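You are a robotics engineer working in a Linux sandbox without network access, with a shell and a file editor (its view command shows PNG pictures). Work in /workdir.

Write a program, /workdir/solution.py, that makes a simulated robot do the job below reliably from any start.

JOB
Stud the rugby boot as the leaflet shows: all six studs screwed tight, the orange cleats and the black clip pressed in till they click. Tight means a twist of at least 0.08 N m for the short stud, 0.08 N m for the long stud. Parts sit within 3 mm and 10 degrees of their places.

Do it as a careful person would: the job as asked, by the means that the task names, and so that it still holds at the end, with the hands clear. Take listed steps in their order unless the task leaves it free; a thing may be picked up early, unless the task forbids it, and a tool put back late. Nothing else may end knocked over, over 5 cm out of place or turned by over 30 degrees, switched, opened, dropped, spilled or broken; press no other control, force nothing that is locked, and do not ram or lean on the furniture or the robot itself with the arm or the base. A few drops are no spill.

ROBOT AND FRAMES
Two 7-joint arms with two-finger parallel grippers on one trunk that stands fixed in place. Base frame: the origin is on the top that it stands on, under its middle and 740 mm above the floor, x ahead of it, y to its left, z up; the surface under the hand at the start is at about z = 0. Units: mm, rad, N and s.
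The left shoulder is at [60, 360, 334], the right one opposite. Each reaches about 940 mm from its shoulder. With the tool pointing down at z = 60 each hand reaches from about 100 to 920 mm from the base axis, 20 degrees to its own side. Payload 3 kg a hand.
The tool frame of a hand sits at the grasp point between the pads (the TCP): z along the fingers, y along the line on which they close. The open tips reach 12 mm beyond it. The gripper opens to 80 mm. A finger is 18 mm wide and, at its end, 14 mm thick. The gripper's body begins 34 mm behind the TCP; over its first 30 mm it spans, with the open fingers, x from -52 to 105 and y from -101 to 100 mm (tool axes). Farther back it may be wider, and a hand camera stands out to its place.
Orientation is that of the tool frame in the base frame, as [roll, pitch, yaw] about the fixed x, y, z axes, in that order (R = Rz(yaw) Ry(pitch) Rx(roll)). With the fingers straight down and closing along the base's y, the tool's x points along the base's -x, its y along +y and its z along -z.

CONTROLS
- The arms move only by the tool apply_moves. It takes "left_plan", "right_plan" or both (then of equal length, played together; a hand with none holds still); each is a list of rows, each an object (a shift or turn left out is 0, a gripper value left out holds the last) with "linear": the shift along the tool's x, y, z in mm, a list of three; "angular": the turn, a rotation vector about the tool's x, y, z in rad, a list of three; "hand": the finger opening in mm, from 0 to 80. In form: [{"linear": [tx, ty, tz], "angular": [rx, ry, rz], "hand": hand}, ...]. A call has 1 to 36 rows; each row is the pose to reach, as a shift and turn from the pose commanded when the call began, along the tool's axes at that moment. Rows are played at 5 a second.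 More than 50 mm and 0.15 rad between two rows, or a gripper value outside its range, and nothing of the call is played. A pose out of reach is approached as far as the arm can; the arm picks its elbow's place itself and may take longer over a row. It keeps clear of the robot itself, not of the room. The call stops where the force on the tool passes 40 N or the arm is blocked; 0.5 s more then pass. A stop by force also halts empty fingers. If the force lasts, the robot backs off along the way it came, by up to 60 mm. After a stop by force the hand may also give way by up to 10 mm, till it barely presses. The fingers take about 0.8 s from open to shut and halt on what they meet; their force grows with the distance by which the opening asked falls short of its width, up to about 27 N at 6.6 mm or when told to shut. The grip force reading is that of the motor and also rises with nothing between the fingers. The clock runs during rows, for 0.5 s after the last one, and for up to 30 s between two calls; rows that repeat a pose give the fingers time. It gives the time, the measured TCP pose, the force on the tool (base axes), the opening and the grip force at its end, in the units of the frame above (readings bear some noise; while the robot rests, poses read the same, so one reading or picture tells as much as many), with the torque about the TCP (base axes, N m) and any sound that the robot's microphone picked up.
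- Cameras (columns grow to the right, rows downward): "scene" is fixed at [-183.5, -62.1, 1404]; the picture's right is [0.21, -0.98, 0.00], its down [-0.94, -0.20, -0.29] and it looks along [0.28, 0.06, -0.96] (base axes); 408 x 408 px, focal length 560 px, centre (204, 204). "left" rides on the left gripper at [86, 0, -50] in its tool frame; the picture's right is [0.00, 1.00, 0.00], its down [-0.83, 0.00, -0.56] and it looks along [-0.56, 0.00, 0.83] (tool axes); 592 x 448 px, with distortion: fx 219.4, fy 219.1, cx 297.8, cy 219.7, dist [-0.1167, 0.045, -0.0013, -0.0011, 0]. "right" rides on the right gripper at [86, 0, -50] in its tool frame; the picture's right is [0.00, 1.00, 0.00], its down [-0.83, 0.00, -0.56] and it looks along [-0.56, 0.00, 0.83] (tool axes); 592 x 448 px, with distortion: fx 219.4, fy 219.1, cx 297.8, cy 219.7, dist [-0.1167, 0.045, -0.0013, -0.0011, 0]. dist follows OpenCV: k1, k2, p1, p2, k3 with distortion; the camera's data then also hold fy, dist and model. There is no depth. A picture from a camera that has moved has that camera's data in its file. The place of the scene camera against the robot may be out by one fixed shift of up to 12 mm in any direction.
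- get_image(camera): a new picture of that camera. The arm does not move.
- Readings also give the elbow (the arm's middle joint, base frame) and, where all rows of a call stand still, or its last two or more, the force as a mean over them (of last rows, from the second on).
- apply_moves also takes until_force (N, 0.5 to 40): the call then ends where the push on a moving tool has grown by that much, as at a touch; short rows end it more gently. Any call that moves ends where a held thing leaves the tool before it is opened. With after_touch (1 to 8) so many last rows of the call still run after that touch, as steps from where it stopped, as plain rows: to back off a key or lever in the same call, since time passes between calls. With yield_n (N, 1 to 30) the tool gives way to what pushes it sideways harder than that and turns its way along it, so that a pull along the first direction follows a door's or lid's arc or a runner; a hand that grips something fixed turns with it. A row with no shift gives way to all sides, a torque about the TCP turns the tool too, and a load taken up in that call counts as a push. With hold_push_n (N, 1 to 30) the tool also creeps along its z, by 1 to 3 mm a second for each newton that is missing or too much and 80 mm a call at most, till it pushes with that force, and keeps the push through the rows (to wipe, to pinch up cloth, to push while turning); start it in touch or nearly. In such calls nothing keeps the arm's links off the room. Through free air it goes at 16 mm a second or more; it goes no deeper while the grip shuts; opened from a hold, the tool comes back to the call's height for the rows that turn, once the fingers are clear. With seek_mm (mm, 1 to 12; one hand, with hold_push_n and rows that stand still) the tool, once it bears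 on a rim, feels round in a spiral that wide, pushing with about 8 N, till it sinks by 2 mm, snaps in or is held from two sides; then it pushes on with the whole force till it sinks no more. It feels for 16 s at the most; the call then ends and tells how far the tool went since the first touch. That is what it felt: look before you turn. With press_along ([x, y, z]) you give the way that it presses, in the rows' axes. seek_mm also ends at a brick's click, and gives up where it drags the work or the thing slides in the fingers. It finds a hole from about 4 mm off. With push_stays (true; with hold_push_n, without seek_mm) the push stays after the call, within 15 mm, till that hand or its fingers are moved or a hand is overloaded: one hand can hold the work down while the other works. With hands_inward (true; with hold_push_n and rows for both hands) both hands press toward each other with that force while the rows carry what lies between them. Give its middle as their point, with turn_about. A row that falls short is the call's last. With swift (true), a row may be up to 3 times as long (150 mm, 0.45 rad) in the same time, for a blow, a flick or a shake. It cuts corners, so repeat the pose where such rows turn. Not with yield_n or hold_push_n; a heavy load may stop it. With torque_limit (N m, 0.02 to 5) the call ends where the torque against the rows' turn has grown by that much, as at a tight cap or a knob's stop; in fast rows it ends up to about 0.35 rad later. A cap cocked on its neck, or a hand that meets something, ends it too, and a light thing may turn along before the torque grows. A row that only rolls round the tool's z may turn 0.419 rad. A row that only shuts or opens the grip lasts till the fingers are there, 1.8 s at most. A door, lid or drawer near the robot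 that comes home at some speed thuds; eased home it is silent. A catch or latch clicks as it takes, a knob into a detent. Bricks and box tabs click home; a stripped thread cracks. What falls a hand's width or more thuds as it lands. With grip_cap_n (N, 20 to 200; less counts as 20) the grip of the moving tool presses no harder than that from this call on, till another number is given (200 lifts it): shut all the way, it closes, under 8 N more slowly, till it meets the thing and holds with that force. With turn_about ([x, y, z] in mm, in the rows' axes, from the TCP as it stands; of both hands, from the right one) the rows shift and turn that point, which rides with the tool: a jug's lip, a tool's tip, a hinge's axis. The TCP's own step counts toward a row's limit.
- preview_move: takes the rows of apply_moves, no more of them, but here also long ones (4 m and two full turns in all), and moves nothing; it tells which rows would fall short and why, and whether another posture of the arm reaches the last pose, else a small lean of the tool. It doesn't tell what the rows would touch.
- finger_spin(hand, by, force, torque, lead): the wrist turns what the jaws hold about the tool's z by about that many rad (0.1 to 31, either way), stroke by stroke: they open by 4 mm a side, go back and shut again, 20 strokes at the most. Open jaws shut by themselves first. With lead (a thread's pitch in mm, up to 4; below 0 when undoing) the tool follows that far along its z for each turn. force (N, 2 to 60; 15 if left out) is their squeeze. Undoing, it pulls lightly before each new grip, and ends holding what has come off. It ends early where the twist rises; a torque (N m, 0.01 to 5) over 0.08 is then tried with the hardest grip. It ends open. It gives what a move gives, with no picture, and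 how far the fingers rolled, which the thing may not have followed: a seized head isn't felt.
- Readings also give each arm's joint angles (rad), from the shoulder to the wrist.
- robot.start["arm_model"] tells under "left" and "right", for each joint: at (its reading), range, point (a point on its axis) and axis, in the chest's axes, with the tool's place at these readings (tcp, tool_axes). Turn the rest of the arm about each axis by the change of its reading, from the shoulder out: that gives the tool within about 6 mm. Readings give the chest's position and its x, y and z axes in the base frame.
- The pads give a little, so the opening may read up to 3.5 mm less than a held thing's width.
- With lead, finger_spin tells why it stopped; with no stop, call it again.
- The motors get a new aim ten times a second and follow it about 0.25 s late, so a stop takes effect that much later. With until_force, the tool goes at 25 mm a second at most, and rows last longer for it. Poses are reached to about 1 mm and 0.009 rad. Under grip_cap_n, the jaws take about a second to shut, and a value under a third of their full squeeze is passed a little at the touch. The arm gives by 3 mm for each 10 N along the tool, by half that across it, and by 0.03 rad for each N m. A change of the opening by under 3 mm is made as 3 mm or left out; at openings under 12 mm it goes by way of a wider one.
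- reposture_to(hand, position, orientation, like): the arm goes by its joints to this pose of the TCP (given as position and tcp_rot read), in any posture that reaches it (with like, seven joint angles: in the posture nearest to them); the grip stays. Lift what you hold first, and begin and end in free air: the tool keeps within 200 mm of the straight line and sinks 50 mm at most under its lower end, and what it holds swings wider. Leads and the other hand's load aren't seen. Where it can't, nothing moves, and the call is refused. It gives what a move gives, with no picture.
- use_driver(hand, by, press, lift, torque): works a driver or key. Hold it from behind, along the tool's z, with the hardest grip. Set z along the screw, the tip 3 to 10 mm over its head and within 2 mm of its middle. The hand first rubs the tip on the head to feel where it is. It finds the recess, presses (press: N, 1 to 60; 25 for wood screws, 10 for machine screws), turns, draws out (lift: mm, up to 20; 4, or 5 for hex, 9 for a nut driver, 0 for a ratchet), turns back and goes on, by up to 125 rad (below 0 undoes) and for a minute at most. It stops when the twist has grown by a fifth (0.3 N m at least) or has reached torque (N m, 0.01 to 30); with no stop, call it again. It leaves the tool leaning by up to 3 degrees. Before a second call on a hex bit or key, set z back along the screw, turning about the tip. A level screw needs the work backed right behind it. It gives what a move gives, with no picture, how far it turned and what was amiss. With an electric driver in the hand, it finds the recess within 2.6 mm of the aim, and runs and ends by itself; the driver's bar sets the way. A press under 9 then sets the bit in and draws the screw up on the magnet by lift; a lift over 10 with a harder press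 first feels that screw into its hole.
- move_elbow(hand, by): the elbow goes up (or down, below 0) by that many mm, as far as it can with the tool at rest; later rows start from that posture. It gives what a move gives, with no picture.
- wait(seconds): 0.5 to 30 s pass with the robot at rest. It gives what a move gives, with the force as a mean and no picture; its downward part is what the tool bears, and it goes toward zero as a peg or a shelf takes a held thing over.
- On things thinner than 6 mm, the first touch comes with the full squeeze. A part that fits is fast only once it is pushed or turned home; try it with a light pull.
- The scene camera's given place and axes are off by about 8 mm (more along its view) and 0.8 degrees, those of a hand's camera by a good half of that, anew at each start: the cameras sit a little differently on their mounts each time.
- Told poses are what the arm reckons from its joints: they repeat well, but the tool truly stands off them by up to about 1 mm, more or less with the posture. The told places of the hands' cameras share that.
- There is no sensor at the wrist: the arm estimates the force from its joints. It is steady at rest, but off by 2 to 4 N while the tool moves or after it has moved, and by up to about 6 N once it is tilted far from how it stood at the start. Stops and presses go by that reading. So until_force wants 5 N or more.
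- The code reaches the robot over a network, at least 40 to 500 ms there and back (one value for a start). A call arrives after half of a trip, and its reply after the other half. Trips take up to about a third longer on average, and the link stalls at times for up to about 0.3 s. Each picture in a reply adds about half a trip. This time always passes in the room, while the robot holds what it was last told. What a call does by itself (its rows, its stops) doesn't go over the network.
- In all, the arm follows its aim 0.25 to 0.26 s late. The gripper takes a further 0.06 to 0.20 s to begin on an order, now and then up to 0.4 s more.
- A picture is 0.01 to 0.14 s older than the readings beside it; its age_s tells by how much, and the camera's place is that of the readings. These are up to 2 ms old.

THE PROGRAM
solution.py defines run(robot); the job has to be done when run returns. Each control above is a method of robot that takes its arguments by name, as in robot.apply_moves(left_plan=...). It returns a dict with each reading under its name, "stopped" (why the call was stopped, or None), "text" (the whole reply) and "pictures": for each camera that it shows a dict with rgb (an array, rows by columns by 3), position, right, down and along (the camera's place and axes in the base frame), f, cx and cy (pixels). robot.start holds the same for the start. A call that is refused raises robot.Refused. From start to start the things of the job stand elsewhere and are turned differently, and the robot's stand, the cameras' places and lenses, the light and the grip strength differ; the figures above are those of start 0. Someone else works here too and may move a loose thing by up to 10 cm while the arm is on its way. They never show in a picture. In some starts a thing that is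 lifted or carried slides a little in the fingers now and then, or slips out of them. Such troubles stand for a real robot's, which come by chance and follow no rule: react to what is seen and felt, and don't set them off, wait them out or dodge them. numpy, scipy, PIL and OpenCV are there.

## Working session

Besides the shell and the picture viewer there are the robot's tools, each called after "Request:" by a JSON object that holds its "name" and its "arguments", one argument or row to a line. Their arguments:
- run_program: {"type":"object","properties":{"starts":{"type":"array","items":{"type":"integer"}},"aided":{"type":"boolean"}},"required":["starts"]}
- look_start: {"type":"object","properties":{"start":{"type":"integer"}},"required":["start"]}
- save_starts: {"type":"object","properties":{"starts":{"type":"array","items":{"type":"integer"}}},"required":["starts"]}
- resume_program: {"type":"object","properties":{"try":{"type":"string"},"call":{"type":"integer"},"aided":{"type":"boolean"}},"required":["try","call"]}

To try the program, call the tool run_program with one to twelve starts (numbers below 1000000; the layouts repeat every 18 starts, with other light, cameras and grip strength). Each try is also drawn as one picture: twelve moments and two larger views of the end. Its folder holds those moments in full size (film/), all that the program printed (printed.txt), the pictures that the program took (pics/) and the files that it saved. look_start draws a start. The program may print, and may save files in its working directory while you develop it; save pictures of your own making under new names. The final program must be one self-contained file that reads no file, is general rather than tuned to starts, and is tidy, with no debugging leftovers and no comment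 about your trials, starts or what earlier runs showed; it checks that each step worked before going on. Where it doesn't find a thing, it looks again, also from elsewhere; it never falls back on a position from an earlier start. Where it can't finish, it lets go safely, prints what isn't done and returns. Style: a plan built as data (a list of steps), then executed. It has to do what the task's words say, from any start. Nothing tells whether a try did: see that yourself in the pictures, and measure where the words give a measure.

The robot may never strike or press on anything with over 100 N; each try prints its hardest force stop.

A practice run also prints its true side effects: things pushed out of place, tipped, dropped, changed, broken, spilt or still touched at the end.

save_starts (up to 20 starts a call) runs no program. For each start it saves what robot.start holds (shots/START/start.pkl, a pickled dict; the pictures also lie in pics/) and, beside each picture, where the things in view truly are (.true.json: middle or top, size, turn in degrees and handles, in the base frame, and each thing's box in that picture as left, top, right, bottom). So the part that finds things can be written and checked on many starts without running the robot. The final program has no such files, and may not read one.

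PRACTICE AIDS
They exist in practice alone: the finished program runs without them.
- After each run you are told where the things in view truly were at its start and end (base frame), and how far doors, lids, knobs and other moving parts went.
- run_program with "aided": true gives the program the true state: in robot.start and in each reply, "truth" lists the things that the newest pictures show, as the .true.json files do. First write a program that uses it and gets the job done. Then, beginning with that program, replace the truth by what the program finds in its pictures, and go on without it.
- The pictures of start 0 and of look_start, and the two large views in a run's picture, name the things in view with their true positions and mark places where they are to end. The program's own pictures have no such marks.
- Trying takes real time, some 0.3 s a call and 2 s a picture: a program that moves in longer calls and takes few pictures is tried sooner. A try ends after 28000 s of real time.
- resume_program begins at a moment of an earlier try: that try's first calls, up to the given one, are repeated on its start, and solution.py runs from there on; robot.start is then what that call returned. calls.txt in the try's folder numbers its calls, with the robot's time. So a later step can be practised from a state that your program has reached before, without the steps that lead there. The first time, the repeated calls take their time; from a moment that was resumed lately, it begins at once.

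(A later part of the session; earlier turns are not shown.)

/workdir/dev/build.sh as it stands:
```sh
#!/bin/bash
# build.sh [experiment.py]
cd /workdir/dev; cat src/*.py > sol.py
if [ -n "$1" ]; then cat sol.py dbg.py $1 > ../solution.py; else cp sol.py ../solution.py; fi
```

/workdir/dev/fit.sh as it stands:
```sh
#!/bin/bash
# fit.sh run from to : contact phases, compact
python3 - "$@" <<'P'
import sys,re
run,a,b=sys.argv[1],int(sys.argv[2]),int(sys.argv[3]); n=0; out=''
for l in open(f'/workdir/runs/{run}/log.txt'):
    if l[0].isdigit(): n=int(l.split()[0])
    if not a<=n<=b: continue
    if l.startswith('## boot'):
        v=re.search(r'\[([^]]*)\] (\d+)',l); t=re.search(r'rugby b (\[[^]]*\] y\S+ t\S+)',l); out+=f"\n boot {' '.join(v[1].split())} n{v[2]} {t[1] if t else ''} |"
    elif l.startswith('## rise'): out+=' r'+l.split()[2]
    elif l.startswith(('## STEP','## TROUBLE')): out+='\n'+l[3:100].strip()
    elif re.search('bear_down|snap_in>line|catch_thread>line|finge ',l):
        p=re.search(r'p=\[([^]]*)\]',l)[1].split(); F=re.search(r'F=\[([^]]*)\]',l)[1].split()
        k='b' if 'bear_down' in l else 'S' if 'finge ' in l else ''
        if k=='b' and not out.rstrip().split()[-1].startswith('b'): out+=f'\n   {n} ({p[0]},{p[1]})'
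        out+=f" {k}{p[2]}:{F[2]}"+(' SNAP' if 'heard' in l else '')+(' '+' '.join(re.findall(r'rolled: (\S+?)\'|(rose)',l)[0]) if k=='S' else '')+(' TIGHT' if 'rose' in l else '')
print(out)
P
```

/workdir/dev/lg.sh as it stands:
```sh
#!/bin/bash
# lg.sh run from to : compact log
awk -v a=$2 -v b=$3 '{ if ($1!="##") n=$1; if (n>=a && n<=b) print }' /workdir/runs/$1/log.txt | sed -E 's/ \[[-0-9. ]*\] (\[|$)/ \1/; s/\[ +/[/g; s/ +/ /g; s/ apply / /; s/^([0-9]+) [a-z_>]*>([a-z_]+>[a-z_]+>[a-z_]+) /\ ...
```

Request:
{"name": "run_program", "arguments": {
  "starts": [27,22],
  "aided": true
}}

```text
start 27: the program ran to its end; ended at 188 s after 138 calls; force stops 0; side effects: none; picture: runs/031_start27/film.png
truly, at the start (base frame, mm): long stud middle [391.0, 340.0, 8.0], turned 118.0 degrees; long stud middle [223.0, 323.0, 8.0], turned 102.0 degrees; short stud middle [389.0, 7.0, 8.0], turned 5.0 degrees; short stud middle [183.0, 51.0, 8.0], turned 171.0 degrees; short stud middle [455.0, 259.0, 8.0], turned 33.0 degrees; short stud middle [222.0, 151.0, 8.0], turned 153.0 degrees; grip cleat middle [390.0, -50.0, 6.0], turned -164.0 degrees; grip cleat middle [441.0, -116.0, 6.0], turned 41.0 degrees; grip cleat middle [119.0, -217.0, 6.0], turned 96.0 degrees; grip cleat middle [194.0, -91.0, 6.0], turned -102.0 degrees; shank clip middle [179.0, -14.0, 8.0], turned -16.0 degrees; leaflet middle [573.0, 0.0, 133.0], turned -90.0 degrees; parts bin middle [551.0, 445.0, 63.0], turned -87.0 degrees; rugby boot middle [306.0, 0.0, 79.0], turned -90.0 degrees; stud holder middle [316.0, 235.0, 8.0], turned -90.0 degrees
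truly, at the end (base frame, mm): long stud middle [391.0, 340.0, 8.0], turned 118.0 degrees; long stud middle [223.0, 323.0, 8.0], turned 102.0 degrees; short stud middle [389.0, 7.0, 8.0], turned 5.0 degrees; short stud middle [183.0, 51.0, 8.0], turned 171.0 degrees; short stud middle [455.0, 259.0, 8.0], turned 33.0 degrees; short stud middle [222.0, 151.0, 8.0], turned 153.0 degrees; grip cleat middle [390.0, -50.0, 6.0], turned -164.0 degrees; grip cleat middle [441.0, -116.0, 6.0], turned 41.0 degrees; grip cleat middle [119.0, -217.0, 6.0], turned 96.0 degrees; grip cleat middle [194.0, -91.0, 6.0], turned -102.0 degrees; shank clip middle [179.0, -14.0, 8.0], turned -16.0 degrees; rugby boot middle [304.0, -2.0, 79.0], turned -90.0 degrees; cleat holder middle [316.0, -240.0, 8.0], turned -90.0 degrees; leaflet middle [573.0, 0.0, 133.0], turned -90.0 degrees; clipboard middle [551.0, -445.0, 9.0], turned -176.0 degrees; stud holder middle [316.0, 235.0, 8.0], turned -90.0 degrees
jig [306.57   0.34 122.79   0.04  -0.04  -0.04]
pushed 12 [([312.0, 0.0, 80.0], -92.0, 11)] [-2.3  0.3  0.6]
  left [([312.0, 0.0, 80.0], -92.0, 11)] [ 0.6 -1.3 -1.1]
  seen True [321.54  -1.09 122.87   1.67  17.74  -3.68]
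  after True [307.86   0.09 123.1    0.5    0.42   1.48]
  true [([306.0, 0.0, 79.0], -89.0, 0)] [ 1.5 -0.3 -0.8]
pushed -12 [([303.0, 0.0, 80.0], -89.0, 4)] [ 5.6 -0.8  2.4]
  left [([304.0, 0.0, 79.0], -91.0, 0)] [ 0.4 -0.7 -1. ]
  seen True [305.91  -0.09 123.32   0.36   0.21  -1.17]
pushed 17 [([314.0, -1.0, 80.0], -92.0, 13)] [-3.9 -1.3  1.9]
  left [([312.0, -1.0, 80.0], -91.0, 11)] [ 0.4 -1.2 -1.2]
  seen True [321.75  -1.91 122.96   1.52  17.56  -0.98]
  after True [308.23  -0.65 123.33   0.43   0.09   3.68]
  true [([307.0, -1.0, 79.0], -88.0, 0)] [ 0.4  0.1 -1.7]
pushed -17 [([300.0, -2.0, 80.0], -87.0, 10)] [ 3.5 -1.3 -0.2]
  left [([304.0, -2.0, 79.0], -90.0, 0)] [ 0.4 -0.8 -1.7]
  seen True [305.33  -1.19 123.57   0.14   0.33  -0.53]
['fingers rolled'] 0.0

start 22: the program ran to its end; ended at 178 s after 128 calls; force stops 0; side effects: none; picture: runs/031_start22/film.png
truly, at the start (base frame, mm): long stud middle [269.0, 46.0, 8.0], turned 121.0 degrees; long stud middle [245.0, -13.0, 8.0], turned 58.0 degrees; short stud middle [278.0, 239.0, 8.0], turned -116.0 degrees; short stud middle [474.0, 89.0, 8.0], turned -94.0 degrees; short stud middle [440.0, 12.0, 8.0], turned -123.0 degrees; short stud middle [387.0, 306.0, 8.0], turned -27.0 degrees; grip cleat middle [476.0, -217.0, 6.0], turned -136.0 degrees; grip cleat middle [266.0, -201.0, 6.0], turned 52.0 degrees; grip cleat middle [449.0, -39.0, 6.0], turned -142.0 degrees; grip cleat middle [174.0, -70.0, 6.0], turned 149.0 degrees; shank clip middle [237.0, -86.0, 8.0], turned 30.0 degrees; parts bin middle [601.0, 395.0, 63.0], turned -87.0 degrees; cleat holder middle [366.0, -290.0, 8.0], turned -90.0 degrees; rugby boot middle [356.0, -50.0, 79.0], turned -90.0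 degrees; leaflet middle [619.0, -25.0, 133.0], turned -91.0 degrees; clipboard middle [601.0, -495.0, 9.0], turned -176.0 degrees
truly, at the end (base frame, mm): long stud middle [269.0, 46.0, 8.0], turned 121.0 degrees; long stud middle [245.0, -13.0, 8.0], turned 58.0 degrees; short stud middle [278.0, 239.0, 8.0], turned -116.0 degrees; short stud middle [474.0, 89.0, 8.0], turned -94.0 degrees; short stud middle [440.0, 12.0, 8.0], turned -123.0 degrees; short stud middle [387.0, 306.0, 8.0], turned -27.0 degrees; grip cleat middle [476.0, -217.0, 6.0], turned -136.0 degrees; grip cleat middle [266.0, -201.0, 6.0], turned 52.0 degrees; grip cleat middle [449.0, -39.0, 6.0], turned -142.0 degrees; grip cleat middle [174.0, -70.0, 6.0], turned 149.0 degrees; shank clip middle [237.0, -86.0, 8.0], turned 30.0 degrees; rugby boot middle [355.0, -52.0, 79.0], turned -90.0 degrees; leaflet middle [619.0, -25.0, 133.0], turned -91.0 degrees; cleat holder middle [366.0, -290.0, 8.0], turned -90.0 degrees; stud holder middle [366.0, 185.0, 8.0], turned -90.0 degrees; parts bin middle [601.0, 395.0, 63.0], turned -87.0 degrees
jig [356.06 -49.79 123.39  -0.12  -0.09  -0.09]
pushed 12 [([362.0, -50.0, 80.0], -93.0, 12)] [-2.2 -1.4  0. ]
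  left [([356.0, -50.0, 79.0], -89.0, 0)] [-0.6 -0.3 -1.1]
  seen True [357.32 -50.3  123.49  -0.02  -0.09   3.06]
pushed -12 [([352.0, -51.0, 80.0], -88.0, 6)] [4.1 1.9 2.5]
  left [([355.0, -51.0, 79.0], -90.0, 0)] [ 0.1  0.3 -1.7]
  seen True [356.37 -50.74 123.3   -0.13  -0.02   1.05]
pushed 17 [([364.0, -51.0, 80.0], -90.0, 13)] [-4.2 -2.2  1.9]
  left [([363.0, -51.0, 80.0], -89.0, 11)] [-0.4 -0.6 -1. ]
  seen True [372.92 -51.97 123.44   1.34  19.27   2.03]
  after True [357.92 -51.49 123.48  -0.51  -1.06   5.08]
  true [([357.0, -51.0, 79.0], -87.0, 0)] [-1.   1.1 -1.6]
pushed -17 [([350.0, -52.0, 80.0], -87.0, 10)] [2.  0.8 0.4]
  left [([355.0, -52.0, 79.0], -90.0, 0)] [ 0.4 -0.1 -2.3]
  seen True [355.94 -51.51 123.42  -0.03   0.88   0.65]
['fingers rolled'] 0.0
```

```bash
cd /workdir/dev; cat log.py e_full.py > e.py; ./build.sh e.py; mkdir -p bak; cp -r src bak/src032
```

```text
(no output)
```

Request:
{"name": "run_program", "arguments": {
  "starts": [36,37,39,42,43,45,48,49,50,51,53,56],
  "aided": true
}}

```text
start 36: the program ran to its end; ended at 812 s after 318 calls; force stops 12, the hardest at 40 N; side effects: none; picture: runs/032_start36/film.png
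truly, at the start (base frame, mm): long stud middle [292.0, 281.0, 8.0], turned -76.0 degrees; long stud middle [199.0, 110.0, 8.0], turned -16.0 degrees; short stud middle [185.0, -90.0, 8.0], turned -137.0 degrees; short stud middle [157.0, 136.0, 8.0], turned 166.0 degrees; short stud middle [387.0, 39.0, 8.0], turned -41.0 degrees; short stud middle [378.0, 0.0, 8.0], turned -38.0 degrees; grip cleat middle [120.0, 50.0, 6.0], turned 172.0 degrees; grip cleat middle [352.0, -148.0, 6.0], turned 80.0 degrees; grip cleat middle [328.0, 102.0, 6.0], turned -109.0 degrees; grip cleat middle [343.0, -101.0, 6.0], turned 94.0 degrees; shank clip middle [50.0, -191.0, 8.0], turned 151.0 degrees; leaflet middle [521.0, -29.0, 133.0], turned -91.0 degrees; parts bin middle [501.0, 395.0, 63.0], turned -87.0 degrees; rugby boot middle [256.0, -50.0, 79.0], turned -90.0 degrees; stud holder middle [266.0, 185.0, 8.0], turned -90.0 degrees
truly, at the end (base frame, mm): long stud middle [234.0, 49.0, 128.0], turned -88.0 degrees; long stud middle [276.0, 49.0, 128.0], turned -84.0 degrees; short stud middle [185.0, -90.0, 8.0], turned -137.0 degrees; short stud middle [157.0, 136.0, 8.0], turned 166.0 degrees; short stud middle [387.0, 39.0, 8.0], turned -41.0 degrees; short stud middle [325.0, -375.0, 8.0], turned -111.0 degrees; grip cleat middle [120.0, 50.0, 6.0], turned 172.0 degrees; grip cleat middle [352.0, -148.0, 6.0], turned 80.0 degrees; grip cleat middle [328.0, 102.0, 6.0], turned -109.0 degrees; grip cleat middle [343.0, -101.0, 6.0], turned 94.0 degrees; shank clip middle [50.0, -191.0, 8.0], turned 151.0 degrees; cleat holder middle [266.0, -290.0, 8.0], turned -90.0 degrees; clipboard middle [501.0, -495.0, 9.0], turned -176.0 degrees; leaflet middle [521.0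, -29.0, 133.0], turned -91.0 degrees; rugby boot middle [253.0, -47.0, 79.0], turned -91.0 degrees; stud holder middle [266.0, 185.0, 8.0], turned -90.0 degrees
topped 483 mm short on its way (stopped in row 2 (left hand): the force on the tool passed its limit at 40 N (the readings are from after the stop); the commanded pose is now the measured one)
screw in short stud 1: the left hand stopped 445 mm short on its way (stopped in row 3 (left hand): the force on the tool passed its limit at 40 N (the readings are from after the stop); the commanded pose is now the measured one)
screw in short stud 1: the left hand stopped 388 mm short on its way (stopped in row 4 (left hand): the force on the tool passed its limit at 40 N (the readings are from after the stop); the commanded pose is now the measured one)
screw in short stud 1: the left hand stopped 377 mm short on its way (stopped in row 2 (left hand): the force on the tool passed its limit at 40 N (the readings are from after the stop); the commanded pose is now the measured one)
take the hands clear: the left hand stopped 370 mm short on its way (stopped in row 2 (left hand): the force on the tool passed its limit at 40 N (the readings are from after the stop); the commanded pose is now the measured one)
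take the hands clear: the left hand stopped 360 mm short on its way (stopped in row 2 (left hand): the force on the tool passed its limit at 40 N (the readings are from after the stop); the commanded pose is now the measured one)
take the hands clear: the left hand stopped 345 mm short on its way (stopped in row 2 (left hand): the force on the tool passed its limit at 40 N (the readings are from after the stop); the commanded pose is now the measured one)
take the hands clear: the left hand stopped 339 mm short on its way (stopped in row 2 (left hand): the force on the tool passed its limit at 40 N (the readings are from after the stop); the commanded pose is now the measured one)
take the hands clear: the left hand stopped 333 mm short on its way (stopped in row 2 (left hand): the force on the tool passed its limit at 40 N (the readings are from after the stop); the commanded pose is now the measured one)
take the hands clear: the left hand stopped 324 mm short on its way (stopped in row 2 (left hand): the force on the tool passed its limit at 40 N (the readings are from after the stop); the commanded pose is now the measured one)
Not done: screw in short stud 1; screw in short stud 2; screw in short stud 3; screw in short stud 4; press in cleat 1; press in cleat 2; press in cleat 3; press in cleat 4; press in clip 1
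69@96 69@96 164@427 263@731 305@802 317@811

start 37: the program ran to its end; ended at 3573 s after 2030 calls; force stops 0; side effects: none; picture: runs/032_start37/film.png
truly, at the start (base frame, mm): long stud middle [365.0, 65.0, 8.0], turned -170.0 degrees; long stud middle [419.0, 65.0, 8.0], turned 122.0 degrees; short stud middle [239.0, 213.0, 8.0], turned 53.0 degrees; short stud middle [311.0, 235.0, 8.0], turned -146.0 degrees; short stud middle [181.0, 102.0, 8.0], turned 59.0 degrees; short stud middle [437.0, -188.0, 8.0], turned 73.0 degrees; grip cleat middle [139.0, -170.0, 6.0], turned -45.0 degrees; grip cleat middle [210.0, -184.0, 6.0], turned 53.0 degrees; grip cleat middle [383.0, -201.0, 6.0], turned 147.0 degrees; grip cleat middle [195.0, -441.0, 6.0], turned 157.0 degrees; shank clip middle [411.0, -40.0, 8.0], turned -97.0 degrees; leaflet middle [567.0, -104.0, 133.0], turned -90.0 degrees; parts bin middle [551.0, 345.0, 63.0], turned -87.0 degrees
truly, at the end (base frame, mm): long stud middle [326.0, -3.0, 127.0], turned -84.0 degrees; long stud middle [284.0, -2.0, 127.0], turned -90.0 degrees; short stud middle [331.0, -173.0, 132.0], turned -88.0 degrees; short stud middle [275.0, -128.0, 132.0], turned -89.0 degrees; short stud middle [336.0, -129.0, 132.0], turned -29.0 degrees; short stud middle [274.0, -172.0, 132.0], turned -149.0 degrees; grip cleat middle [-60.0, 4.0, 10.0], turned 69.0 degrees; grip cleat middle [304.0, -150.0, 131.0], turned -91.0 degrees; grip cleat middle [282.0, -41.0, 125.0], turned -91.0 degrees; grip cleat middle [329.0, -42.0, 125.0], turned -89.0 degrees; shank clip middle [411.0, -40.0, 8.0], turned -97.0 degrees; parts bin middle [551.0, 345.0, 63.0], turned -87.0 degrees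; clipboard middle [549.0, -544.0, 9.0], turned -175.0 degrees; cleat holder middle [316.0, -340.0, 8.0], turned -90.0 degrees; calculator middle [551.0, 745.0, 10.0], turned -102.0 degrees
screw in short stud 2: the right hand stopped 2 mm short on its way (stopped in row 8 (right hand): the held thing left the tool; the commanded pose is now the measured one)
press in cleat 1: no clear route for the right hand to [ 223. -150.  180.]
press in cleat 1: the right hand stopped 125 mm short on its way (stopped in row 18 (right hand): the held thing left the tool; the commanded pose is now the measured one)
press in cleat 1: the cleat does not enter its place
press in cleat 1: reposture_to was refused: it found no way there; nothing moved
press in cleat 1: the right hand stopped 29 mm short on its way (stopped in row 9 (right hand): the held thing left the tool; the commanded pose is now the measured one)
press in cleat 4: no loose cleat shows on the table
press in cleat 4: no loose cleat shows on the table
press in cleat 4: no loose cleat shows on the table
press in cleat 4: no loose cleat shows on the table
press in cleat 4: no loose cleat shows on the table
press in cleat 4: no loose cleat shows on the table
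Not done: press in cleat 4; press in clip 1
65@77 65@77 154@366 255@648 350@928 500@1287 597@1568 707@1860 1320@2684 1459@2859 1552@2991 2027@3564 2029@3573

start 39: the program ran to its end; ended at 2655 s after 1058 calls; force stops 0; side effects: none; picture: runs/032_start39/film.png
truly, at the start (base frame, mm): long stud middle [426.0, 345.0, 8.0], turned 61.0 degrees; long stud middle [263.0, 373.0, 8.0], turned 133.0 degrees; short stud middle [475.0, 56.0, 8.0], turned -81.0 degrees; short stud middle [250.0, 184.0, 8.0], turned -133.0 degrees; short stud middle [268.0, 23.0, 8.0], turned -178.0 degrees; short stud middle [493.0, 188.0, 8.0], turned -83.0 degrees; grip cleat middle [212.0, 60.0, 6.0], turned 152.0 degrees; grip cleat middle [229.0, -62.0, 6.0], turned -152.0 degrees; grip cleat middle [410.0, -297.0, 6.0], turned 153.0 degrees; grip cleat middle [485.0, -127.0, 6.0], turned 171.0 degrees; shank clip middle [472.0, 1.0, 8.0], turned -158.0 degrees; leaflet middle [623.0, 50.0, 133.0], turned -90.0 degrees; rugby boot middle [356.0, 50.0, 79.0], turned -90.0 degrees; cleat holder middle [366.0, -190.0, 8.0], turned -90.0 degrees; parts bin middle [601.0, 495.0, 63.0], turned -87.0 degrees; clipboard middle [601.0, -395.0, 9.0], turned -176.0 degrees
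truly, at the end (base frame, mm): long stud middle [380.0, 145.0, 127.0], turned -87.0 degrees; long stud middle [338.0, 147.0, 127.0], turned -86.0 degrees; short stud middle [385.0, 19.0, 132.0], turned -91.0 degrees; short stud middle [324.0, 22.0, 132.0], turned -92.0 degrees; short stud middle [321.0, -22.0, 132.0], turned -87.0 degrees; short stud middle [379.0, -25.0, 132.0], turned -85.0 degrees; grip cleat middle [335.0, 108.0, 125.0], turned -94.0 degrees; grip cleat middle [347.0, -51.0, 130.0], turned -94.0 degrees; grip cleat middle [353.0, -2.0, 131.0], turned -93.0 degrees; grip cleat middle [381.0, 106.0, 125.0], turned -93.0 degrees; shank clip middle [358.0, 62.0, 127.0], turned -92.0 degrees; parts bin middle [601.0, 495.0, 63.0], turned -87.0 degrees; clipboard middle [601.0, -395.0, 9.0], turned -176.0 degrees; stud holder middle [319.0, 293.0, 8.0], turned -113.0 degrees; cleat holder middle [366.0, -190.0, 8.0], turned -90.0 degrees
The boot is studded.
65@94 65@94 151@405 238@701 373@1065 469@1369 570@1681 660@1963 746@2124 825@2243 888@2342 975@2488 1055@2647 1058@2655

start 42: the program ran to its end; ended at 776 s after 385 calls; force stops 0; side effects: bt boot tipped; picture: runs/032_start42/film.png
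truly, at the start (base frame, mm): long stud middle [222.0, 164.0, 8.0], turned -158.0 degrees; long stud middle [446.0, -15.0, 8.0], turned -70.0 degrees; short stud middle [246.0, -27.0, 8.0], turned -168.0 degrees; short stud middle [494.0, 133.0, 8.0], turned -146.0 degrees; short stud middle [407.0, 407.0, 8.0], turned -109.0 degrees; short stud middle [434.0, 57.0, 8.0], turned 151.0 degrees; grip cleat middle [170.0, -134.0, 6.0], turned 132.0 degrees; grip cleat middle [473.0, -103.0, 6.0], turned 65.0 degrees; grip cleat middle [343.0, -307.0, 6.0], turned 22.0 degrees; grip cleat middle [335.0, -110.0, 6.0], turned 165.0 degrees; shank clip middle [416.0, -73.0, 7.0], turned 87.0 degrees; clipboard middle [601.0, -395.0, 9.0], turned -176.0 degrees; leaflet middle [623.0, 50.0, 133.0], turned -90.0 degrees; cleat holder middle [366.0, -190.0, 8.0], turned -90.0 degrees; rugby boot middle [356.0, 50.0, 79.0], turned -90.0 degrees
truly, at the end (base frame, mm): long stud middle [472.0, 140.0, 49.0], turned 89.0 degrees; short stud middle [246.0, -27.0, 8.0], turned -168.0 degrees; short stud middle [494.0, 133.0, 8.0], turned -146.0 degrees; short stud middle [407.0, 407.0, 8.0], turned -109.0 degrees; grip cleat middle [170.0, -134.0, 6.0], turned 132.0 degrees; grip cleat middle [473.0, -103.0, 6.0], turned 65.0 degrees; grip cleat middle [343.0, -307.0, 6.0], turned 22.0 degrees; grip cleat middle [335.0, -110.0, 6.0], turned 165.0 degrees; shank clip middle [416.0, -73.0, 7.0], turned 87.0 degrees; parts bin middle [601.0, 495.0, 63.0], turned -87.0 degrees; clipboard middle [601.0, -395.0, 9.0], turned -176.0 degrees; stud holder middle [366.0, 285.0, 8.0], turned -90.0 degrees; cleat holder middle [366.0, -190.0, 8.0], turned -90.0 degrees
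screw in long stud 2: the long stud is not tight after 2 rad
screw in long stud 2: the long stud is not tight after 2 rad
screw in long stud 2: the long stud is not tight after 2 rad
screw in long stud 2: the long stud is not tight after 2 rad
screw in long stud 2: the long stud is not tight after 2 rad
screw in long stud 2: the long stud is not tight after 2 rad
Not done: screw in long stud 2; screw in short stud 1; screw in short stud 2; screw in short stud 3; screw in short stud 4; press in cleat 1; press in cleat 2; press in cleat 3; press in cleat 4; press in clip 1
65@91 65@91 204@490 380@765 385@776

start 43: the program ran to its end; ended at 2227 s after 981 calls; force stops 1, the hardest at 40 N; side effects: none; picture: runs/032_start43/film.png
truly, at the start (base frame, mm): long stud middle [397.0, 447.0, 8.0], turned -157.0 degrees; long stud middle [266.0, 232.0, 8.0], turned -133.0 degrees; short stud middle [287.0, 462.0, 8.0], turned -127.0 degrees; short stud middle [455.0, 221.0, 8.0], turned -73.0 degrees; short stud middle [393.0, 328.0, 8.0], turned -79.0 degrees; short stud middle [312.0, 307.0, 8.0], turned 70.0 degrees; grip cleat middle [314.0, 226.0, 18.0], turned -121.0 degrees; grip cleat middle [253.0, -85.0, 6.0], turned 147.0 degrees; grip cleat middle [403.0, -207.0, 6.0], turned 78.0 degrees; grip cleat middle [438.0, 104.0, 6.0], turned -16.0 degrees; leaflet middle [605.0, 124.0, 133.0], turned -90.0 degrees; rugby boot middle [356.0, 150.0, 79.0], turned -90.0 degrees; parts bin middle [601.0, 595.0, 63.0], turned -87.0 degrees; stud holder middle [366.0, 385.0, 8.0], turned -90.0 degrees
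truly, at the end (base frame, mm): long stud middle [378.0, 245.0, 127.0], turned -85.0 degrees; long stud middle [335.0, 245.0, 127.0], turned -86.0 degrees; short stud middle [326.0, 120.0, 133.0], turned -90.0 degrees; short stud middle [383.0, 75.0, 132.0], turned -88.0 degrees; short stud middle [387.0, 119.0, 132.0], turned -157.0 degrees; short stud middle [325.0, 76.0, 132.0], turned -83.0 degrees; grip cleat middle [314.0, 226.0, 18.0], turned -121.0 degrees; grip cleat middle [380.0, 206.0, 125.0], turned -91.0 degrees; grip cleat middle [409.0, -276.0, 6.0], turned 153.0 degrees; grip cleat middle [333.0, 206.0, 125.0], turned -91.0 degrees; shank clip middle [158.0, -125.0, 8.0], turned 168.0 degrees; stud holder middle [366.0, 385.0, 8.0], turned -90.0 degrees; parts bin middle [601.0, 595.0, 63.0], turned -87.0 degrees; rugby boot middle [355.0, 149.0, 79.0], turned -90.0 degrees; clipboard middle [601.0, -295.0, 9.0], turned -176.0 degrees
screw in long stud 2: the right fingers stand 14.4 mm apart on a part 24 mm wide
screw in short stud 1: the right hand stopped 52 mm short on its way (stopped in row 19 (right hand): the force on the tool passed its limit at 40 N (the readings are from after the stop); the commanded pose is now the measured one)
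screw in short stud 2: the short stud is not tight after 3 rad
press in cleat 2: the left fingers stand 0.0 mm apart on a part 14 mm wide
press in cleat 3: no hand has room to grip the cleat at [314. 226.]
press in cleat 3: no hand has room to grip the cleat at [314. 226.]
press in cleat 3: no hand has room to grip the cleat at [314. 226.]
press in cleat 3: no hand has room to grip the cleat at [314. 226.]
press in cleat 3: no hand has room to grip the cleat at [314. 226.]
press in cleat 3: no hand has room to grip the cleat at [314. 226.]
Not done: press in cleat 3; press in cleat 4; press in clip 1
65@76 65@76 169@375 289@682 534@1177 641@1475 726@1728 793@1958 853@2028 961@2160 979@2192 981@2227

start 45: the program ran to its end; ended at 2402 s after 1118 calls; force stops 0; side effects: none; picture: runs/032_start45/film.png
truly, at the start (base frame, mm): long stud middle [391.0, 340.0, 8.0], turned 118.0 degrees; long stud middle [223.0, 323.0, 8.0], turned 102.0 degrees; short stud middle [389.0, 7.0, 8.0], turned 5.0 degrees; short stud middle [183.0, 51.0, 8.0], turned 171.0 degrees; short stud middle [455.0, 259.0, 8.0], turned 33.0 degrees; short stud middle [222.0, 151.0, 8.0], turned 153.0 degrees; grip cleat middle [390.0, -50.0, 6.0], turned -164.0 degrees; grip cleat middle [441.0, -116.0, 6.0], turned 41.0 degrees; grip cleat middle [119.0, -217.0, 6.0], turned 96.0 degrees; grip cleat middle [194.0, -91.0, 6.0], turned -102.0 degrees; shank clip middle [179.0, -14.0, 8.0], turned -16.0 degrees; parts bin middle [551.0, 445.0, 63.0], turned -87.0 degrees; leaflet middle [573.0, 0.0, 133.0], turned -90.0 degrees; stud holder middle [316.0, 235.0, 8.0], turned -90.0 degrees; rugby boot middle [306.0, 0.0, 79.0], turned -90.0 degrees; cleat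 holder middle [316.0, -240.0, 8.0], turned -90.0 degrees
truly, at the end (base frame, mm): long stud middle [287.0, 97.0, 127.0], turned -91.0 degrees; long stud middle [330.0, 96.0, 127.0], turned -85.0 degrees; short stud middle [276.0, -29.0, 132.0], turned -85.0 degrees; short stud middle [274.0, -73.0, 132.0], turned -91.0 degrees; short stud middle [337.0, -30.0, 132.0], turned -86.0 degrees; short stud middle [332.0, -74.0, 132.0], turned -90.0 degrees; grip cleat middle [331.0, 57.0, 125.0], turned -91.0 degrees; grip cleat middle [305.0, -51.0, 132.0], turned -91.0 degrees; grip cleat middle [300.0, -102.0, 129.0], turned -91.0 degrees; grip cleat middle [285.0, 58.0, 126.0], turned -90.0 degrees; shank clip middle [309.0, 12.0, 127.0], turned -92.0 degrees; parts bin middle [551.0, 445.0, 63.0], turned -87.0 degrees; clipboard middle [551.0, -445.0, 9.0], turned -176.0 degrees; cleat holder middle [316.0, -240.0, 8.0], turned -90.0 degrees; stud holder middle [316.0, 235.0, 8.0], turned -90.0 degrees
The boot is studded.
67@82 67@82 165@392 229@621 378@985 467@1252 548@1489 638@1743 728@1873 820@2010 931@2147 1037@2286 1116@2398 1118@2402

start 48: the program ran to its end; ended at 2400 s after 998 calls; force stops 0; side effects: none; picture: runs/032_start48/film.png
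truly, at the start (base frame, mm): long stud middle [438.0, -64.0, 8.0], turned 46.0 degrees; long stud middle [306.0, 359.0, 8.0], turned 8.0 degrees; short stud middle [244.0, 125.0, 8.0], turned -70.0 degrees; short stud middle [246.0, 191.0, 8.0], turned -105.0 degrees; short stud middle [367.0, 393.0, 8.0], turned 78.0 degrees; short stud middle [427.0, 142.0, 8.0], turned -153.0 degrees; grip cleat middle [407.0, -222.0, 6.0], turned -116.0 degrees; grip cleat middle [399.0, -143.0, 6.0], turned 5.0 degrees; grip cleat middle [284.0, 26.0, 6.0], turned -145.0 degrees; grip cleat middle [360.0, -328.0, 6.0], turned -95.0 degrees; shank clip middle [222.0, -82.0, 7.0], turned -114.0 degrees; leaflet middle [615.0, 18.0, 133.0], turned -88.0 degrees; rugby boot middle [356.0, 50.0, 79.0], turned -90.0 degrees; clipboard middle [601.0, -395.0, 9.0], turned -176.0 degrees; stud holder middle [366.0, 285.0, 8.0], turned -90.0 degrees; parts bin middle [601.0, 495.0, 63.0], turned -87.0 degrees
truly, at the end (base frame, mm): long stud middle [379.0, 148.0, 127.0], turned -88.0 degrees; long stud middle [337.0, 149.0, 127.0], turned -87.0 degrees; short stud middle [385.0, 22.0, 132.0], turned -91.0 degrees; short stud middle [379.0, -22.0, 132.0], turned -90.0 degrees; short stud middle [324.0, 24.0, 132.0], turned -92.0 degrees; short stud middle [321.0, -20.0, 132.0], turned -89.0 degrees; grip cleat middle [352.0, 1.0, 130.0], turned -93.0 degrees; grip cleat middle [380.0, 109.0, 125.0], turned -95.0 degrees; grip cleat middle [334.0, 110.0, 125.0], turned -94.0 degrees; grip cleat middle [347.0, -49.0, 128.0], turned -94.0 degrees; shank clip middle [358.0, 64.0, 127.0], turned -94.0 degrees; parts bin middle [601.0, 495.0, 63.0], turned -87.0 degrees; clipboard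 middle [601.0, -395.0, 9.0], turned -176.0 degrees; stud holder middle [366.0, 285.0, 8.0], turned -90.0 degrees
The boot is studded.
66@90 66@90 153@392 230@656 327@950 392@1187 475@1452 600@1790 693@1925 788@2065 847@2145 908@2234 995@2393 998@2400

start 49: the program ran to its end; ended at 2412 s after 1061 calls; force stops 1, the hardest at 40 N; side effects: none; picture: runs/032_start49/film.png
truly, at the start (base frame, mm): long stud middle [264.0, 3.0, 8.0], turned -179.0 degrees; long stud middle [436.0, 41.0, 8.0], turned 150.0 degrees; short stud middle [259.0, 146.0, 8.0], turned 123.0 degrees; short stud middle [447.0, 138.0, 8.0], turned -169.0 degrees; short stud middle [222.0, 290.0, 8.0], turned -73.0 degrees; short stud middle [465.0, 363.0, 8.0], turned 39.0 degrees; grip cleat middle [480.0, -71.0, 6.0], turned -1.0 degrees; grip cleat middle [218.0, -175.0, 6.0], turned -59.0 degrees; grip cleat middle [291.0, -257.0, 6.0], turned 157.0 degrees; grip cleat middle [509.0, -195.0, 6.0], turned -167.0 degrees; shank clip middle [489.0, 68.0, 8.0], turned -117.0 degrees; rugby boot middle [356.0, 50.0, 79.0], turned -90.0 degrees; leaflet middle [623.0, 50.0, 133.0], turned -90.0 degrees; stud holder middle [309.0, 303.0, 8.0], turned -123.0 degrees
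truly, at the end (base frame, mm): long stud middle [379.0, 147.0, 127.0], turned -87.0 degrees; long stud middle [337.0, 148.0, 127.0], turned -91.0 degrees; short stud middle [380.0, -24.0, 132.0], turned -89.0 degrees; short stud middle [322.0, -22.0, 132.0], turned -87.0 degrees; short stud middle [386.0, 20.0, 132.0], turned -103.0 degrees; short stud middle [325.0, 22.0, 132.0], turned -86.0 degrees; grip cleat middle [334.0, 109.0, 125.0], turned -92.0 degrees; grip cleat middle [348.0, -51.0, 129.0], turned -94.0 degrees; grip cleat middle [353.0, -1.0, 131.0], turned -93.0 degrees; grip cleat middle [381.0, 107.0, 125.0], turned -94.0 degrees; shank clip middle [358.0, 63.0, 127.0], turned -92.0 degrees; parts bin middle [601.0, 495.0, 63.0], turned -87.0 degrees; clipboard middle [601.0, -395.0, 9.0], turned -176.0 degrees; stud holder middle [309.0, 303.0, 8.0], turned -123.0 degrees; cleat holder middle [366.0, -190.0, 8.0], turned -90.0 degrees
The boot is studded.
65@85 65@85 154@394 274@725 364@989 449@1246 538@1500 640@1798 724@1918 827@2059 915@2178 976@2263 1058@2406 1061@2412

start 50: the program ran to its end; ended at 2414 s after 925 calls; force stops 0; side effects: none; picture: runs/032_start50/film.png
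truly, at the start (base frame, mm): long stud middle [500.0, 91.0, 8.0], turned 131.0 degrees; long stud middle [381.0, 119.0, 8.0], turned -3.0 degrees; short stud middle [425.0, 306.0, 8.0], turned 76.0 degrees; short stud middle [234.0, 220.0, 8.0], turned -166.0 degrees; short stud middle [324.0, 302.0, 8.0], turned 158.0 degrees; short stud middle [286.0, 264.0, 8.0], turned -93.0 degrees; grip cleat middle [447.0, -32.0, 6.0], turned -14.0 degrees; grip cleat middle [479.0, -111.0, 6.0], turned -96.0 degrees; grip cleat middle [299.0, -21.0, 6.0], turned -130.0 degrees; grip cleat middle [484.0, -280.0, 6.0], turned -29.0 degrees; shank clip middle [257.0, -190.0, 8.0], turned 172.0 degrees; leaflet middle [623.0, -50.0, 133.0], turned -90.0 degrees; parts bin middle [601.0, 395.0, 63.0], turned -87.0 degrees; stud holder middle [366.0, 185.0, 8.0], turned -90.0 degrees; rugby boot middle [356.0, -50.0, 79.0], turned -90.0 degrees; cleat holder middle [366.0, -290.0, 8.0], turned -90.0 degrees
truly, at the end (base frame, mm): long stud middle [338.0, 50.0, 128.0], turned -87.0 degrees; long stud middle [380.0, 48.0, 128.0], turned -90.0 degrees; short stud middle [325.0, -76.0, 132.0], turned -92.0 degrees; short stud middle [322.0, -120.0, 131.0], turned -93.0 degrees; short stud middle [380.0, -122.0, 131.0], turned -91.0 degrees; short stud middle [386.0, -78.0, 132.0], turned -90.0 degrees; grip cleat middle [334.0, 11.0, 125.0], turned -93.0 degrees; grip cleat middle [348.0, -149.0, 128.0], turned -92.0 degrees; grip cleat middle [381.0, 9.0, 125.0], turned -93.0 degrees; grip cleat middle [353.0, -99.0, 130.0], turned -91.0 degrees; shank clip middle [358.0, -35.0, 127.0], turned -92.0 degrees; parts bin middle [601.0, 395.0, 63.0], turned -87.0 degrees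; clipboard middle [601.0, -495.0, 9.0], turned -176.0 degrees; cleat holder middle [366.0, -290.0, 8.0], turned -90.0 degrees; stud holder middle [366.0, 185.0, 8.0], turned -90.0 degrees
The boot is studded.
68@105 68@105 151@418 235@693 301@936 400@1254 476@1516 533@1750 622@1904 704@2045 786@2174 876@2318 923@2408 925@2414

start 51: the program ran to its end; ended at 2779 s after 1333 calls; force stops 3, the hardest at 64 N; side effects: bt cleat is still touched; pressed on wally+ with the arm or base; picture: runs/032_start51/film.png
truly, at the start (base frame, mm): long stud middle [391.0, 111.0, 8.0], turned -112.0 degrees; short stud middle [231.0, 317.0, 8.0], turned 55.0 degrees; short stud middle [272.0, 151.0, 8.0], turned 41.0 degrees; short stud middle [378.0, 190.0, 8.0], turned 60.0 degrees; grip cleat middle [323.0, -157.0, 6.0], turned -25.0 degrees; grip cleat middle [311.0, -357.0, 6.0], turned -17.0 degrees; shank clip middle [355.0, 27.0, 8.0], turned 143.0 degrees; leaflet middle [520.0, 6.0, 133.0], turned -90.0 degrees; rugby boot middle [256.0, 0.0, 79.0], turned -90.0 degrees; parts bin middle [501.0, 445.0, 63.0], turned -87.0 degrees; stud holder middle [266.0, 235.0, 8.0], turned -90.0 degrees; clipboard middle [501.0, -445.0, 9.0], turned -176.0 degrees
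truly, at the end (base frame, mm): grip cleat middle [328.0, -353.0, 300.0], turned 16.0 degrees; grip cleat middle [255.0, -51.0, 131.0], turned -92.0 degrees; shank clip middle [355.0, 27.0, 8.0], turned 143.0 degrees; parts bin middle [501.0, 445.0, 63.0], turned -87.0 degrees; cleat holder middle [266.0, -240.0, 8.0], turned -90.0 degrees; clipboard middle [501.0, -445.0, 9.0], turned -176.0 degrees; rugby boot middle [256.0, 1.0, 79.0], turned -91.0 degrees; stud holder middle [266.0, 235.0, 8.0], turned -90.0 degrees
screw in long stud 1: the left fingers stand 0.0 mm apart on a part 27 mm wide
screw in long stud 2: the left fingers stand 0.0 mm apart on a part 20 mm wide
screw in short stud 4: the right hand stopped 623 mm short on its way (stopped in row 3 (right hand): the force on the tool passed its limit at 40 N (the readings are from after the stop); the commanded pose is now the measured one)
press in cleat 3: the left hand stopped 712 mm short on its way (stopped in row 4 (left hand): the arm was blocked (hand on something outside); the commanded pose is now the measured one)
press in cleat 4: reposture_to was refused: it found no way there; nothing moved
press in cleat 4: reposture_to was refused: it found no way there; nothing moved
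press in cleat 4: reposture_to was refused: it found no way there; nothing moved
press in cleat 4: reposture_to was refused: it found no way there; nothing moved
press in cleat 4: reposture_to was refused: it found no way there; nothing moved
press in cleat 4: reposture_to was refused: it found no way there; nothing moved
take the hands clear: reposture_to was refused: it found no way there; nothing moved
take the hands clear: reposture_to was refused: it found no way there; nothing moved
take the hands clear: reposture_to was refused: it found no way there; nothing moved
take the hands clear: reposture_to was refused: it found no way there; nothing moved
take the hands clear: reposture_to was refused: it found no way there; nothing moved
take the hands clear: reposture_to was refused: it found no way there; nothing moved
Not done: press in cleat 4; press in clip 1
64@72 64@72 246@520 473@995 602@1330 693@1596 838@1947 996@2316 1083@2432 1191@2584 1265@2693 1315@2771 1321@2779

start 53: the program ran to its end; ended at 2623 s after 1099 calls; force stops 0; side effects: none; picture: runs/032_start53/film.png
truly, at the start (base frame, mm): long stud middle [469.0, 93.0, 8.0], turned -147.0 degrees; long stud middle [278.0, 333.0, 8.0], turned 30.0 degrees; short stud middle [427.0, 194.0, 9.0], turned -54.0 degrees; short stud middle [228.0, 244.0, 8.0], turned 146.0 degrees; short stud middle [220.0, 29.0, 8.0], turned 148.0 degrees; short stud middle [435.0, 317.0, 8.0], turned -38.0 degrees; grip cleat middle [178.0, -126.0, 6.0], turned 10.0 degrees; grip cleat middle [215.0, 78.0, 6.0], turned 2.0 degrees; grip cleat middle [271.0, 78.0, 6.0], turned 177.0 degrees; grip cleat middle [270.0, -26.0, 6.0], turned 145.0 degrees; shank clip middle [451.0,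 -187.0, 8.0], turned -41.0 degrees; leaflet middle [604.0, -7.0, 133.0], turned -88.0 degrees; rugby boot middle [356.0, 0.0, 79.0], turned -90.0 degrees; cleat holder middle [366.0, -240.0, 8.0], turned -90.0 degrees; parts bin middle [601.0, 445.0, 63.0], turned -87.0 degrees; clipboard middle [601.0, -445.0, 9.0], turned -176.0 degrees
truly, at the end (base frame, mm): long stud middle [337.0, 98.0, 127.0], turned -88.0 degrees; long stud middle [379.0, 96.0, 127.0], turned -91.0 degrees; short stud middle [322.0, -27.0, 132.0], turned 30.0 degrees; short stud middle [376.0, -74.0, 132.0], turned -91.0 degrees; short stud middle [319.0, -71.0, 132.0], turned -91.0 degrees; short stud middle [383.0, -30.0, 132.0], turned -91.0 degrees; grip cleat middle [350.0, -50.0, 131.0], turned -94.0 degrees; grip cleat middle [343.0, -100.0, 129.0], turned -93.0 degrees; grip cleat middle [333.0, 59.0, 125.0], turned -94.0 degrees; grip cleat middle [380.0, 57.0, 125.0], turned -94.0 degrees; shank clip middle [356.0, 13.0, 127.0], turned -93.0 degrees; parts bin middle [601.0, 445.0, 63.0], turned -87.0 degrees; clipboard middle [601.0, -445.0, 9.0], turned -176.0 degrees; cleat holder middle [366.0, -240.0, 8.0], turned -90.0 degrees; stud holder middle [341.0, 207.0, 8.0], turned -108.0 degrees
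The boot is studded.
65@92 65@92 182@455 268@733 364@1018 506@1410 605@1696 690@1968 794@2137 879@2274 939@2358 1021@2481 1096@2616 1099@2623

start 56: the program ran to its end; ended at 2233 s after 1056 calls; force stops 0; side effects: none; picture: runs/032_start56/film.png
truly, at the start (base frame, mm): long stud middle [237.0, 224.0, 8.0], turned -15.0 degrees; long stud middle [443.0, -47.0, 8.0], turned 145.0 degrees; short stud middle [330.0, 101.0, 8.0], turned 135.0 degrees; short stud middle [264.0, 8.0, 8.0], turned -19.0 degrees; short stud middle [498.0, 129.0, 8.0], turned -99.0 degrees; short stud middle [457.0, 132.0, 8.0], turned 140.0 degrees; grip cleat middle [475.0, -94.0, 6.0], turned -83.0 degrees; grip cleat middle [284.0, -55.0, 6.0], turned 40.0 degrees; grip cleat middle [190.0, -147.0, 6.0], turned 159.0 degrees; grip cleat middle [240.0, 68.0, 6.0], turned -98.0 degrees; shank clip middle [464.0, 55.0, 8.0], turned -173.0 degrees; leaflet middle [623.0, -50.0, 133.0], turned -90.0 degrees; parts bin middle [601.0, 395.0, 63.0], turned -87.0 degrees; stud holder middle [366.0, 185.0, 8.0], turned -90.0 degrees; rugby boot middle [356.0, -50.0, 79.0], turned -90.0 degrees; cleat holder middle [366.0, -290.0, 8.0], turned -90.0 degrees
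truly, at the end (base frame, mm): long stud middle [378.0, 47.0, 127.0], turned -88.0 degrees; long stud middle [336.0, 48.0, 127.0], turned -88.0 degrees; short stud middle [325.0, -77.0, 132.0], turned -86.0 degrees; short stud middle [323.0, -121.0, 132.0], turned -92.0 degrees; short stud middle [380.0, -123.0, 132.0], turned -90.0 degrees; short stud middle [386.0, -79.0, 132.0], turned -86.0 degrees; grip cleat middle [348.0, -150.0, 129.0], turned -91.0 degrees; grip cleat middle [380.0, 8.0, 126.0], turned -92.0 degrees; grip cleat middle [333.0, 9.0, 125.0], turned -93.0 degrees; grip cleat middle [353.0, -100.0, 131.0], turned -93.0 degrees; shank clip middle [358.0, -37.0, 127.0], turned -92.0 degrees; parts bin middle [601.0, 395.0, 63.0], turned -87.0 degrees; clipboard middle [601.0, -495.0, 9.0], turned -176.0 degrees; cleat holder middle [366.0, -290.0, 8.0], turned -90.0 degrees; stud holder middle [366.0, 185.0, 8.0], turned -90.0 degrees
The boot is studded.
65@72 65@72 149@353 280@674 377@940 474@1204 574@1468 659@1719 759@1854 861@1979 939@2073 1005@2155 1052@2224 1056@2233
```

```bash
cd /workdir/dev; ./fit.sh 032_start42 204 340 | cut -c1-300; ./lg.sh 032_start42 296 335 170
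```

```text
 boot 354.02 53.71 123.04 0.01 -0.02 -3.31 n3 [354.0, 53.0, 79.0] y-92.0 t0 |
   276 (335.6,151.5) b138.:3.5 138.1:3.3 142.8:-8.2 r3.0 149.9:-7. r8.5 147.3:7.6 147.:15.1 S143.5:1.2 1.571 
 boot 336.96 58.33 123.34 0.13 -0.02 -11.84 n0 [411.0, 46.0, 51.0] y-92.0 t106 |
TROUBLE the long stud is not tight after 2 rad
 boot 340.18 52.36 123. 0. -0. -8.43 n1 [411.0, 46.0, 51.0] y-92.0 t106 | S134.8:0.9 0.0 
 boot 339.67 51.54 123. 0. 0. -9.18 n1 [411.0, 46.0, 51.0] y-92.0 t106 |
TROUBLE the long stud is not tight after 2 rad
 boot 346.52 45.81 123. 0. -0. 5.42 n0 [411.0, 46.0, 51.0] y-92.0 t106 | S135.1:2.4 0.0 
 boot 342.51 60.19 123. 0. 0. -5.5 n1 [411.0, 46.0, 51.0] y-92.0 t106 |
TROUBLE the long stud is not tight after 2 rad
 boot 346.34 55.05 123.34 0.13 -0.02 4.33 n1 [411.0, 46.0, 51.0] y-92.0 t106 | S135.:2.2 0.0 
296 return_to_stud>grip>line R p=[336.9 194.5 188.6] gap=29.9 F=[-2. -1.7 -0.4] t=665.3 
298 measure_boot>travel>reach R p=[336.9 194.5 188.7] gap=29.9 F=[-2. -1.7 -0.6] t=666.8 
299 measure_boot>look>line R p=[336.9 194.5 188.7] gap=29.9 F=[-1.9 -1.7 -0.5] t=667.8 
## boot [340.18 52.36 123. 0. -0. -8.43] 1 rugby b [411.0, 46.0, 51.0] y-92.0 t106 [-12.0, 114.0]
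302 return_to_stud>travel>reach R p=[335.7 150.1 169.4] gap=29.9 F=[-1.5 1.5 0.5] t=670.2 
303 return_to_stud>settle>line R p=[335.6 149.8 134.8] gap=29.9 F=[-1.5 -0.7 1. ] t=672.4 
304 finge carry_out>carry_out>screw_in>tighten R p=[335.6 149.8 134.8] gap=0.8 F=[-1.7 -0.5 0.9] t=675.6 ['fingers rolled: 0.0', 'strokes: 0', 'stopped: the jaws are shut
305 screw_in>leave>line R p=[335.6 149.8 134.8] gap=0.8 F=[-1.4 -0.5 0.9] t=676.7 
306 leave>grip>line R p=[335.6 149.7 134.7] gap=26.8 F=[-1.5 -0.7 1. ] t=678.0 
307 screw_in>leave>line R p=[335.1 149.7 185.8] gap=26.8 F=[-0.6 0.1 -1.1] t=679.6 
309 measure_boot>travel>reach R p=[336.5 195.1 189.7] gap=26.8 F=[-0.8 -1.7 -0.6] t=681.4 
310 measure_boot>look>line R p=[336.4 194.7 189.4] gap=26.8 F=[0.1 -1.5 -1.1] t=682.4 
## boot [339.67 51.54 123. 0. 0. -9.18] 1 rugby b [411.0, 46.0, 51.0] y-92.0 t106 [-12.0, 114.0]
## TROUBLE the long stud is not tight after 2 rad
312 return_to_stud>grip>line R p=[336.4 194.7 189.4] gap=29.6 F=[0.1 -1.7 -1. ] t=684.6 
314 measure_boot>travel>reach R p=[336.4 194.7 189.4] gap=29.6 F=[0. -1.5 -1. ] t=686.0 
315 measure_boot>look>line R p=[336.4 194.7 189.4] gap=29.6 F=[0.1 -1.4 -0.9] t=687.1 
## boot [346.52 45.81 123. 0. -0. 5.42] 0 rugby b [411.0, 46.0, 51.0] y-92.0 t106 [-12.0, 114.0]
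318 return_to_stud>travel>reach R p=[335.7 149.5 169.6] gap=29.6 F=[-1.8 1.4 0.7] t=689.3 
319 return_to_stud>settle>line R p=[335.9 149.5 135.5] gap=29.6 F=[-2.1 0.5 1.3] t=691.5 
320 return_to_stud>settle>line R p=[335.2 149.6 135.1] gap=29.6 F=[-2. 1.9 2.5] t=692.5 
321 finge carry_out>carry_out>screw_in>tighten R p=[335.5 149.6 135.1] gap=0.0 F=[-2.1 1.2 2.4] t=695.7 ['fingers rolled: 0.0', 'strokes: 0', 'stopped: the jaws are shut,
322 screw_in>leave>line R p=[335.5 149.6 135.1] gap=0.0 F=[-2.2 1.1 2.5] t=696.8 
323 leave>grip>line R p=[335.5 149.6 135.1] gap=27.0 F=[-2.1 1.1 2.5] t=698.1 
324 screw_in>leave>line R p=[335.4 150. 184.9] gap=27.0 F=[-0.9 -0.6 -0.8] t=699.7 
326 measure_boot>travel>reach R p=[336.7 194.6 188.5] gap=27.0 F=[-1.9 -2. -1.3] t=701.5 
327 measure_boot>look>line R p=[336.8 194.5 188.8] gap=27.0 F=[-1.6 -1.9 -1.2] t=702.5 
## boot [342.51 60.19 123. 0. 0. -5.5 ] 1 rugby b [411.0, 46.0, 51.0] y-92.0 t106 [-12.0, 114.0]
## TROUBLE the long stud is not tight after 2 rad
329 return_to_stud>grip>line R p=[337. 195.1 188.9] gap=29.9 F=[-1.8 -1. -0.1] t=704.9 
331 measure_boot>travel>reach R p=[337. 195.1 188.9] gap=29.9 F=[-1.8 -1. 0. ] t=706.4 
332 measure_boot>look>line R p=[337. 195.1 188.9] gap=29.9 F=[-1.9 -0.9 0. ] t=707.4 
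## boot [346.34 55.05 123.34 0.13 -0.02 4.33] 1 rugby b [411.0, 46.0, 51.0] y-92.0 t106 [-12.0, 114.0]
335 return_to_stud>travel>reach R p=[335. 149.7 169.9] gap=29.9 F=[-0.6 2. 0.2] t=709.8 
```

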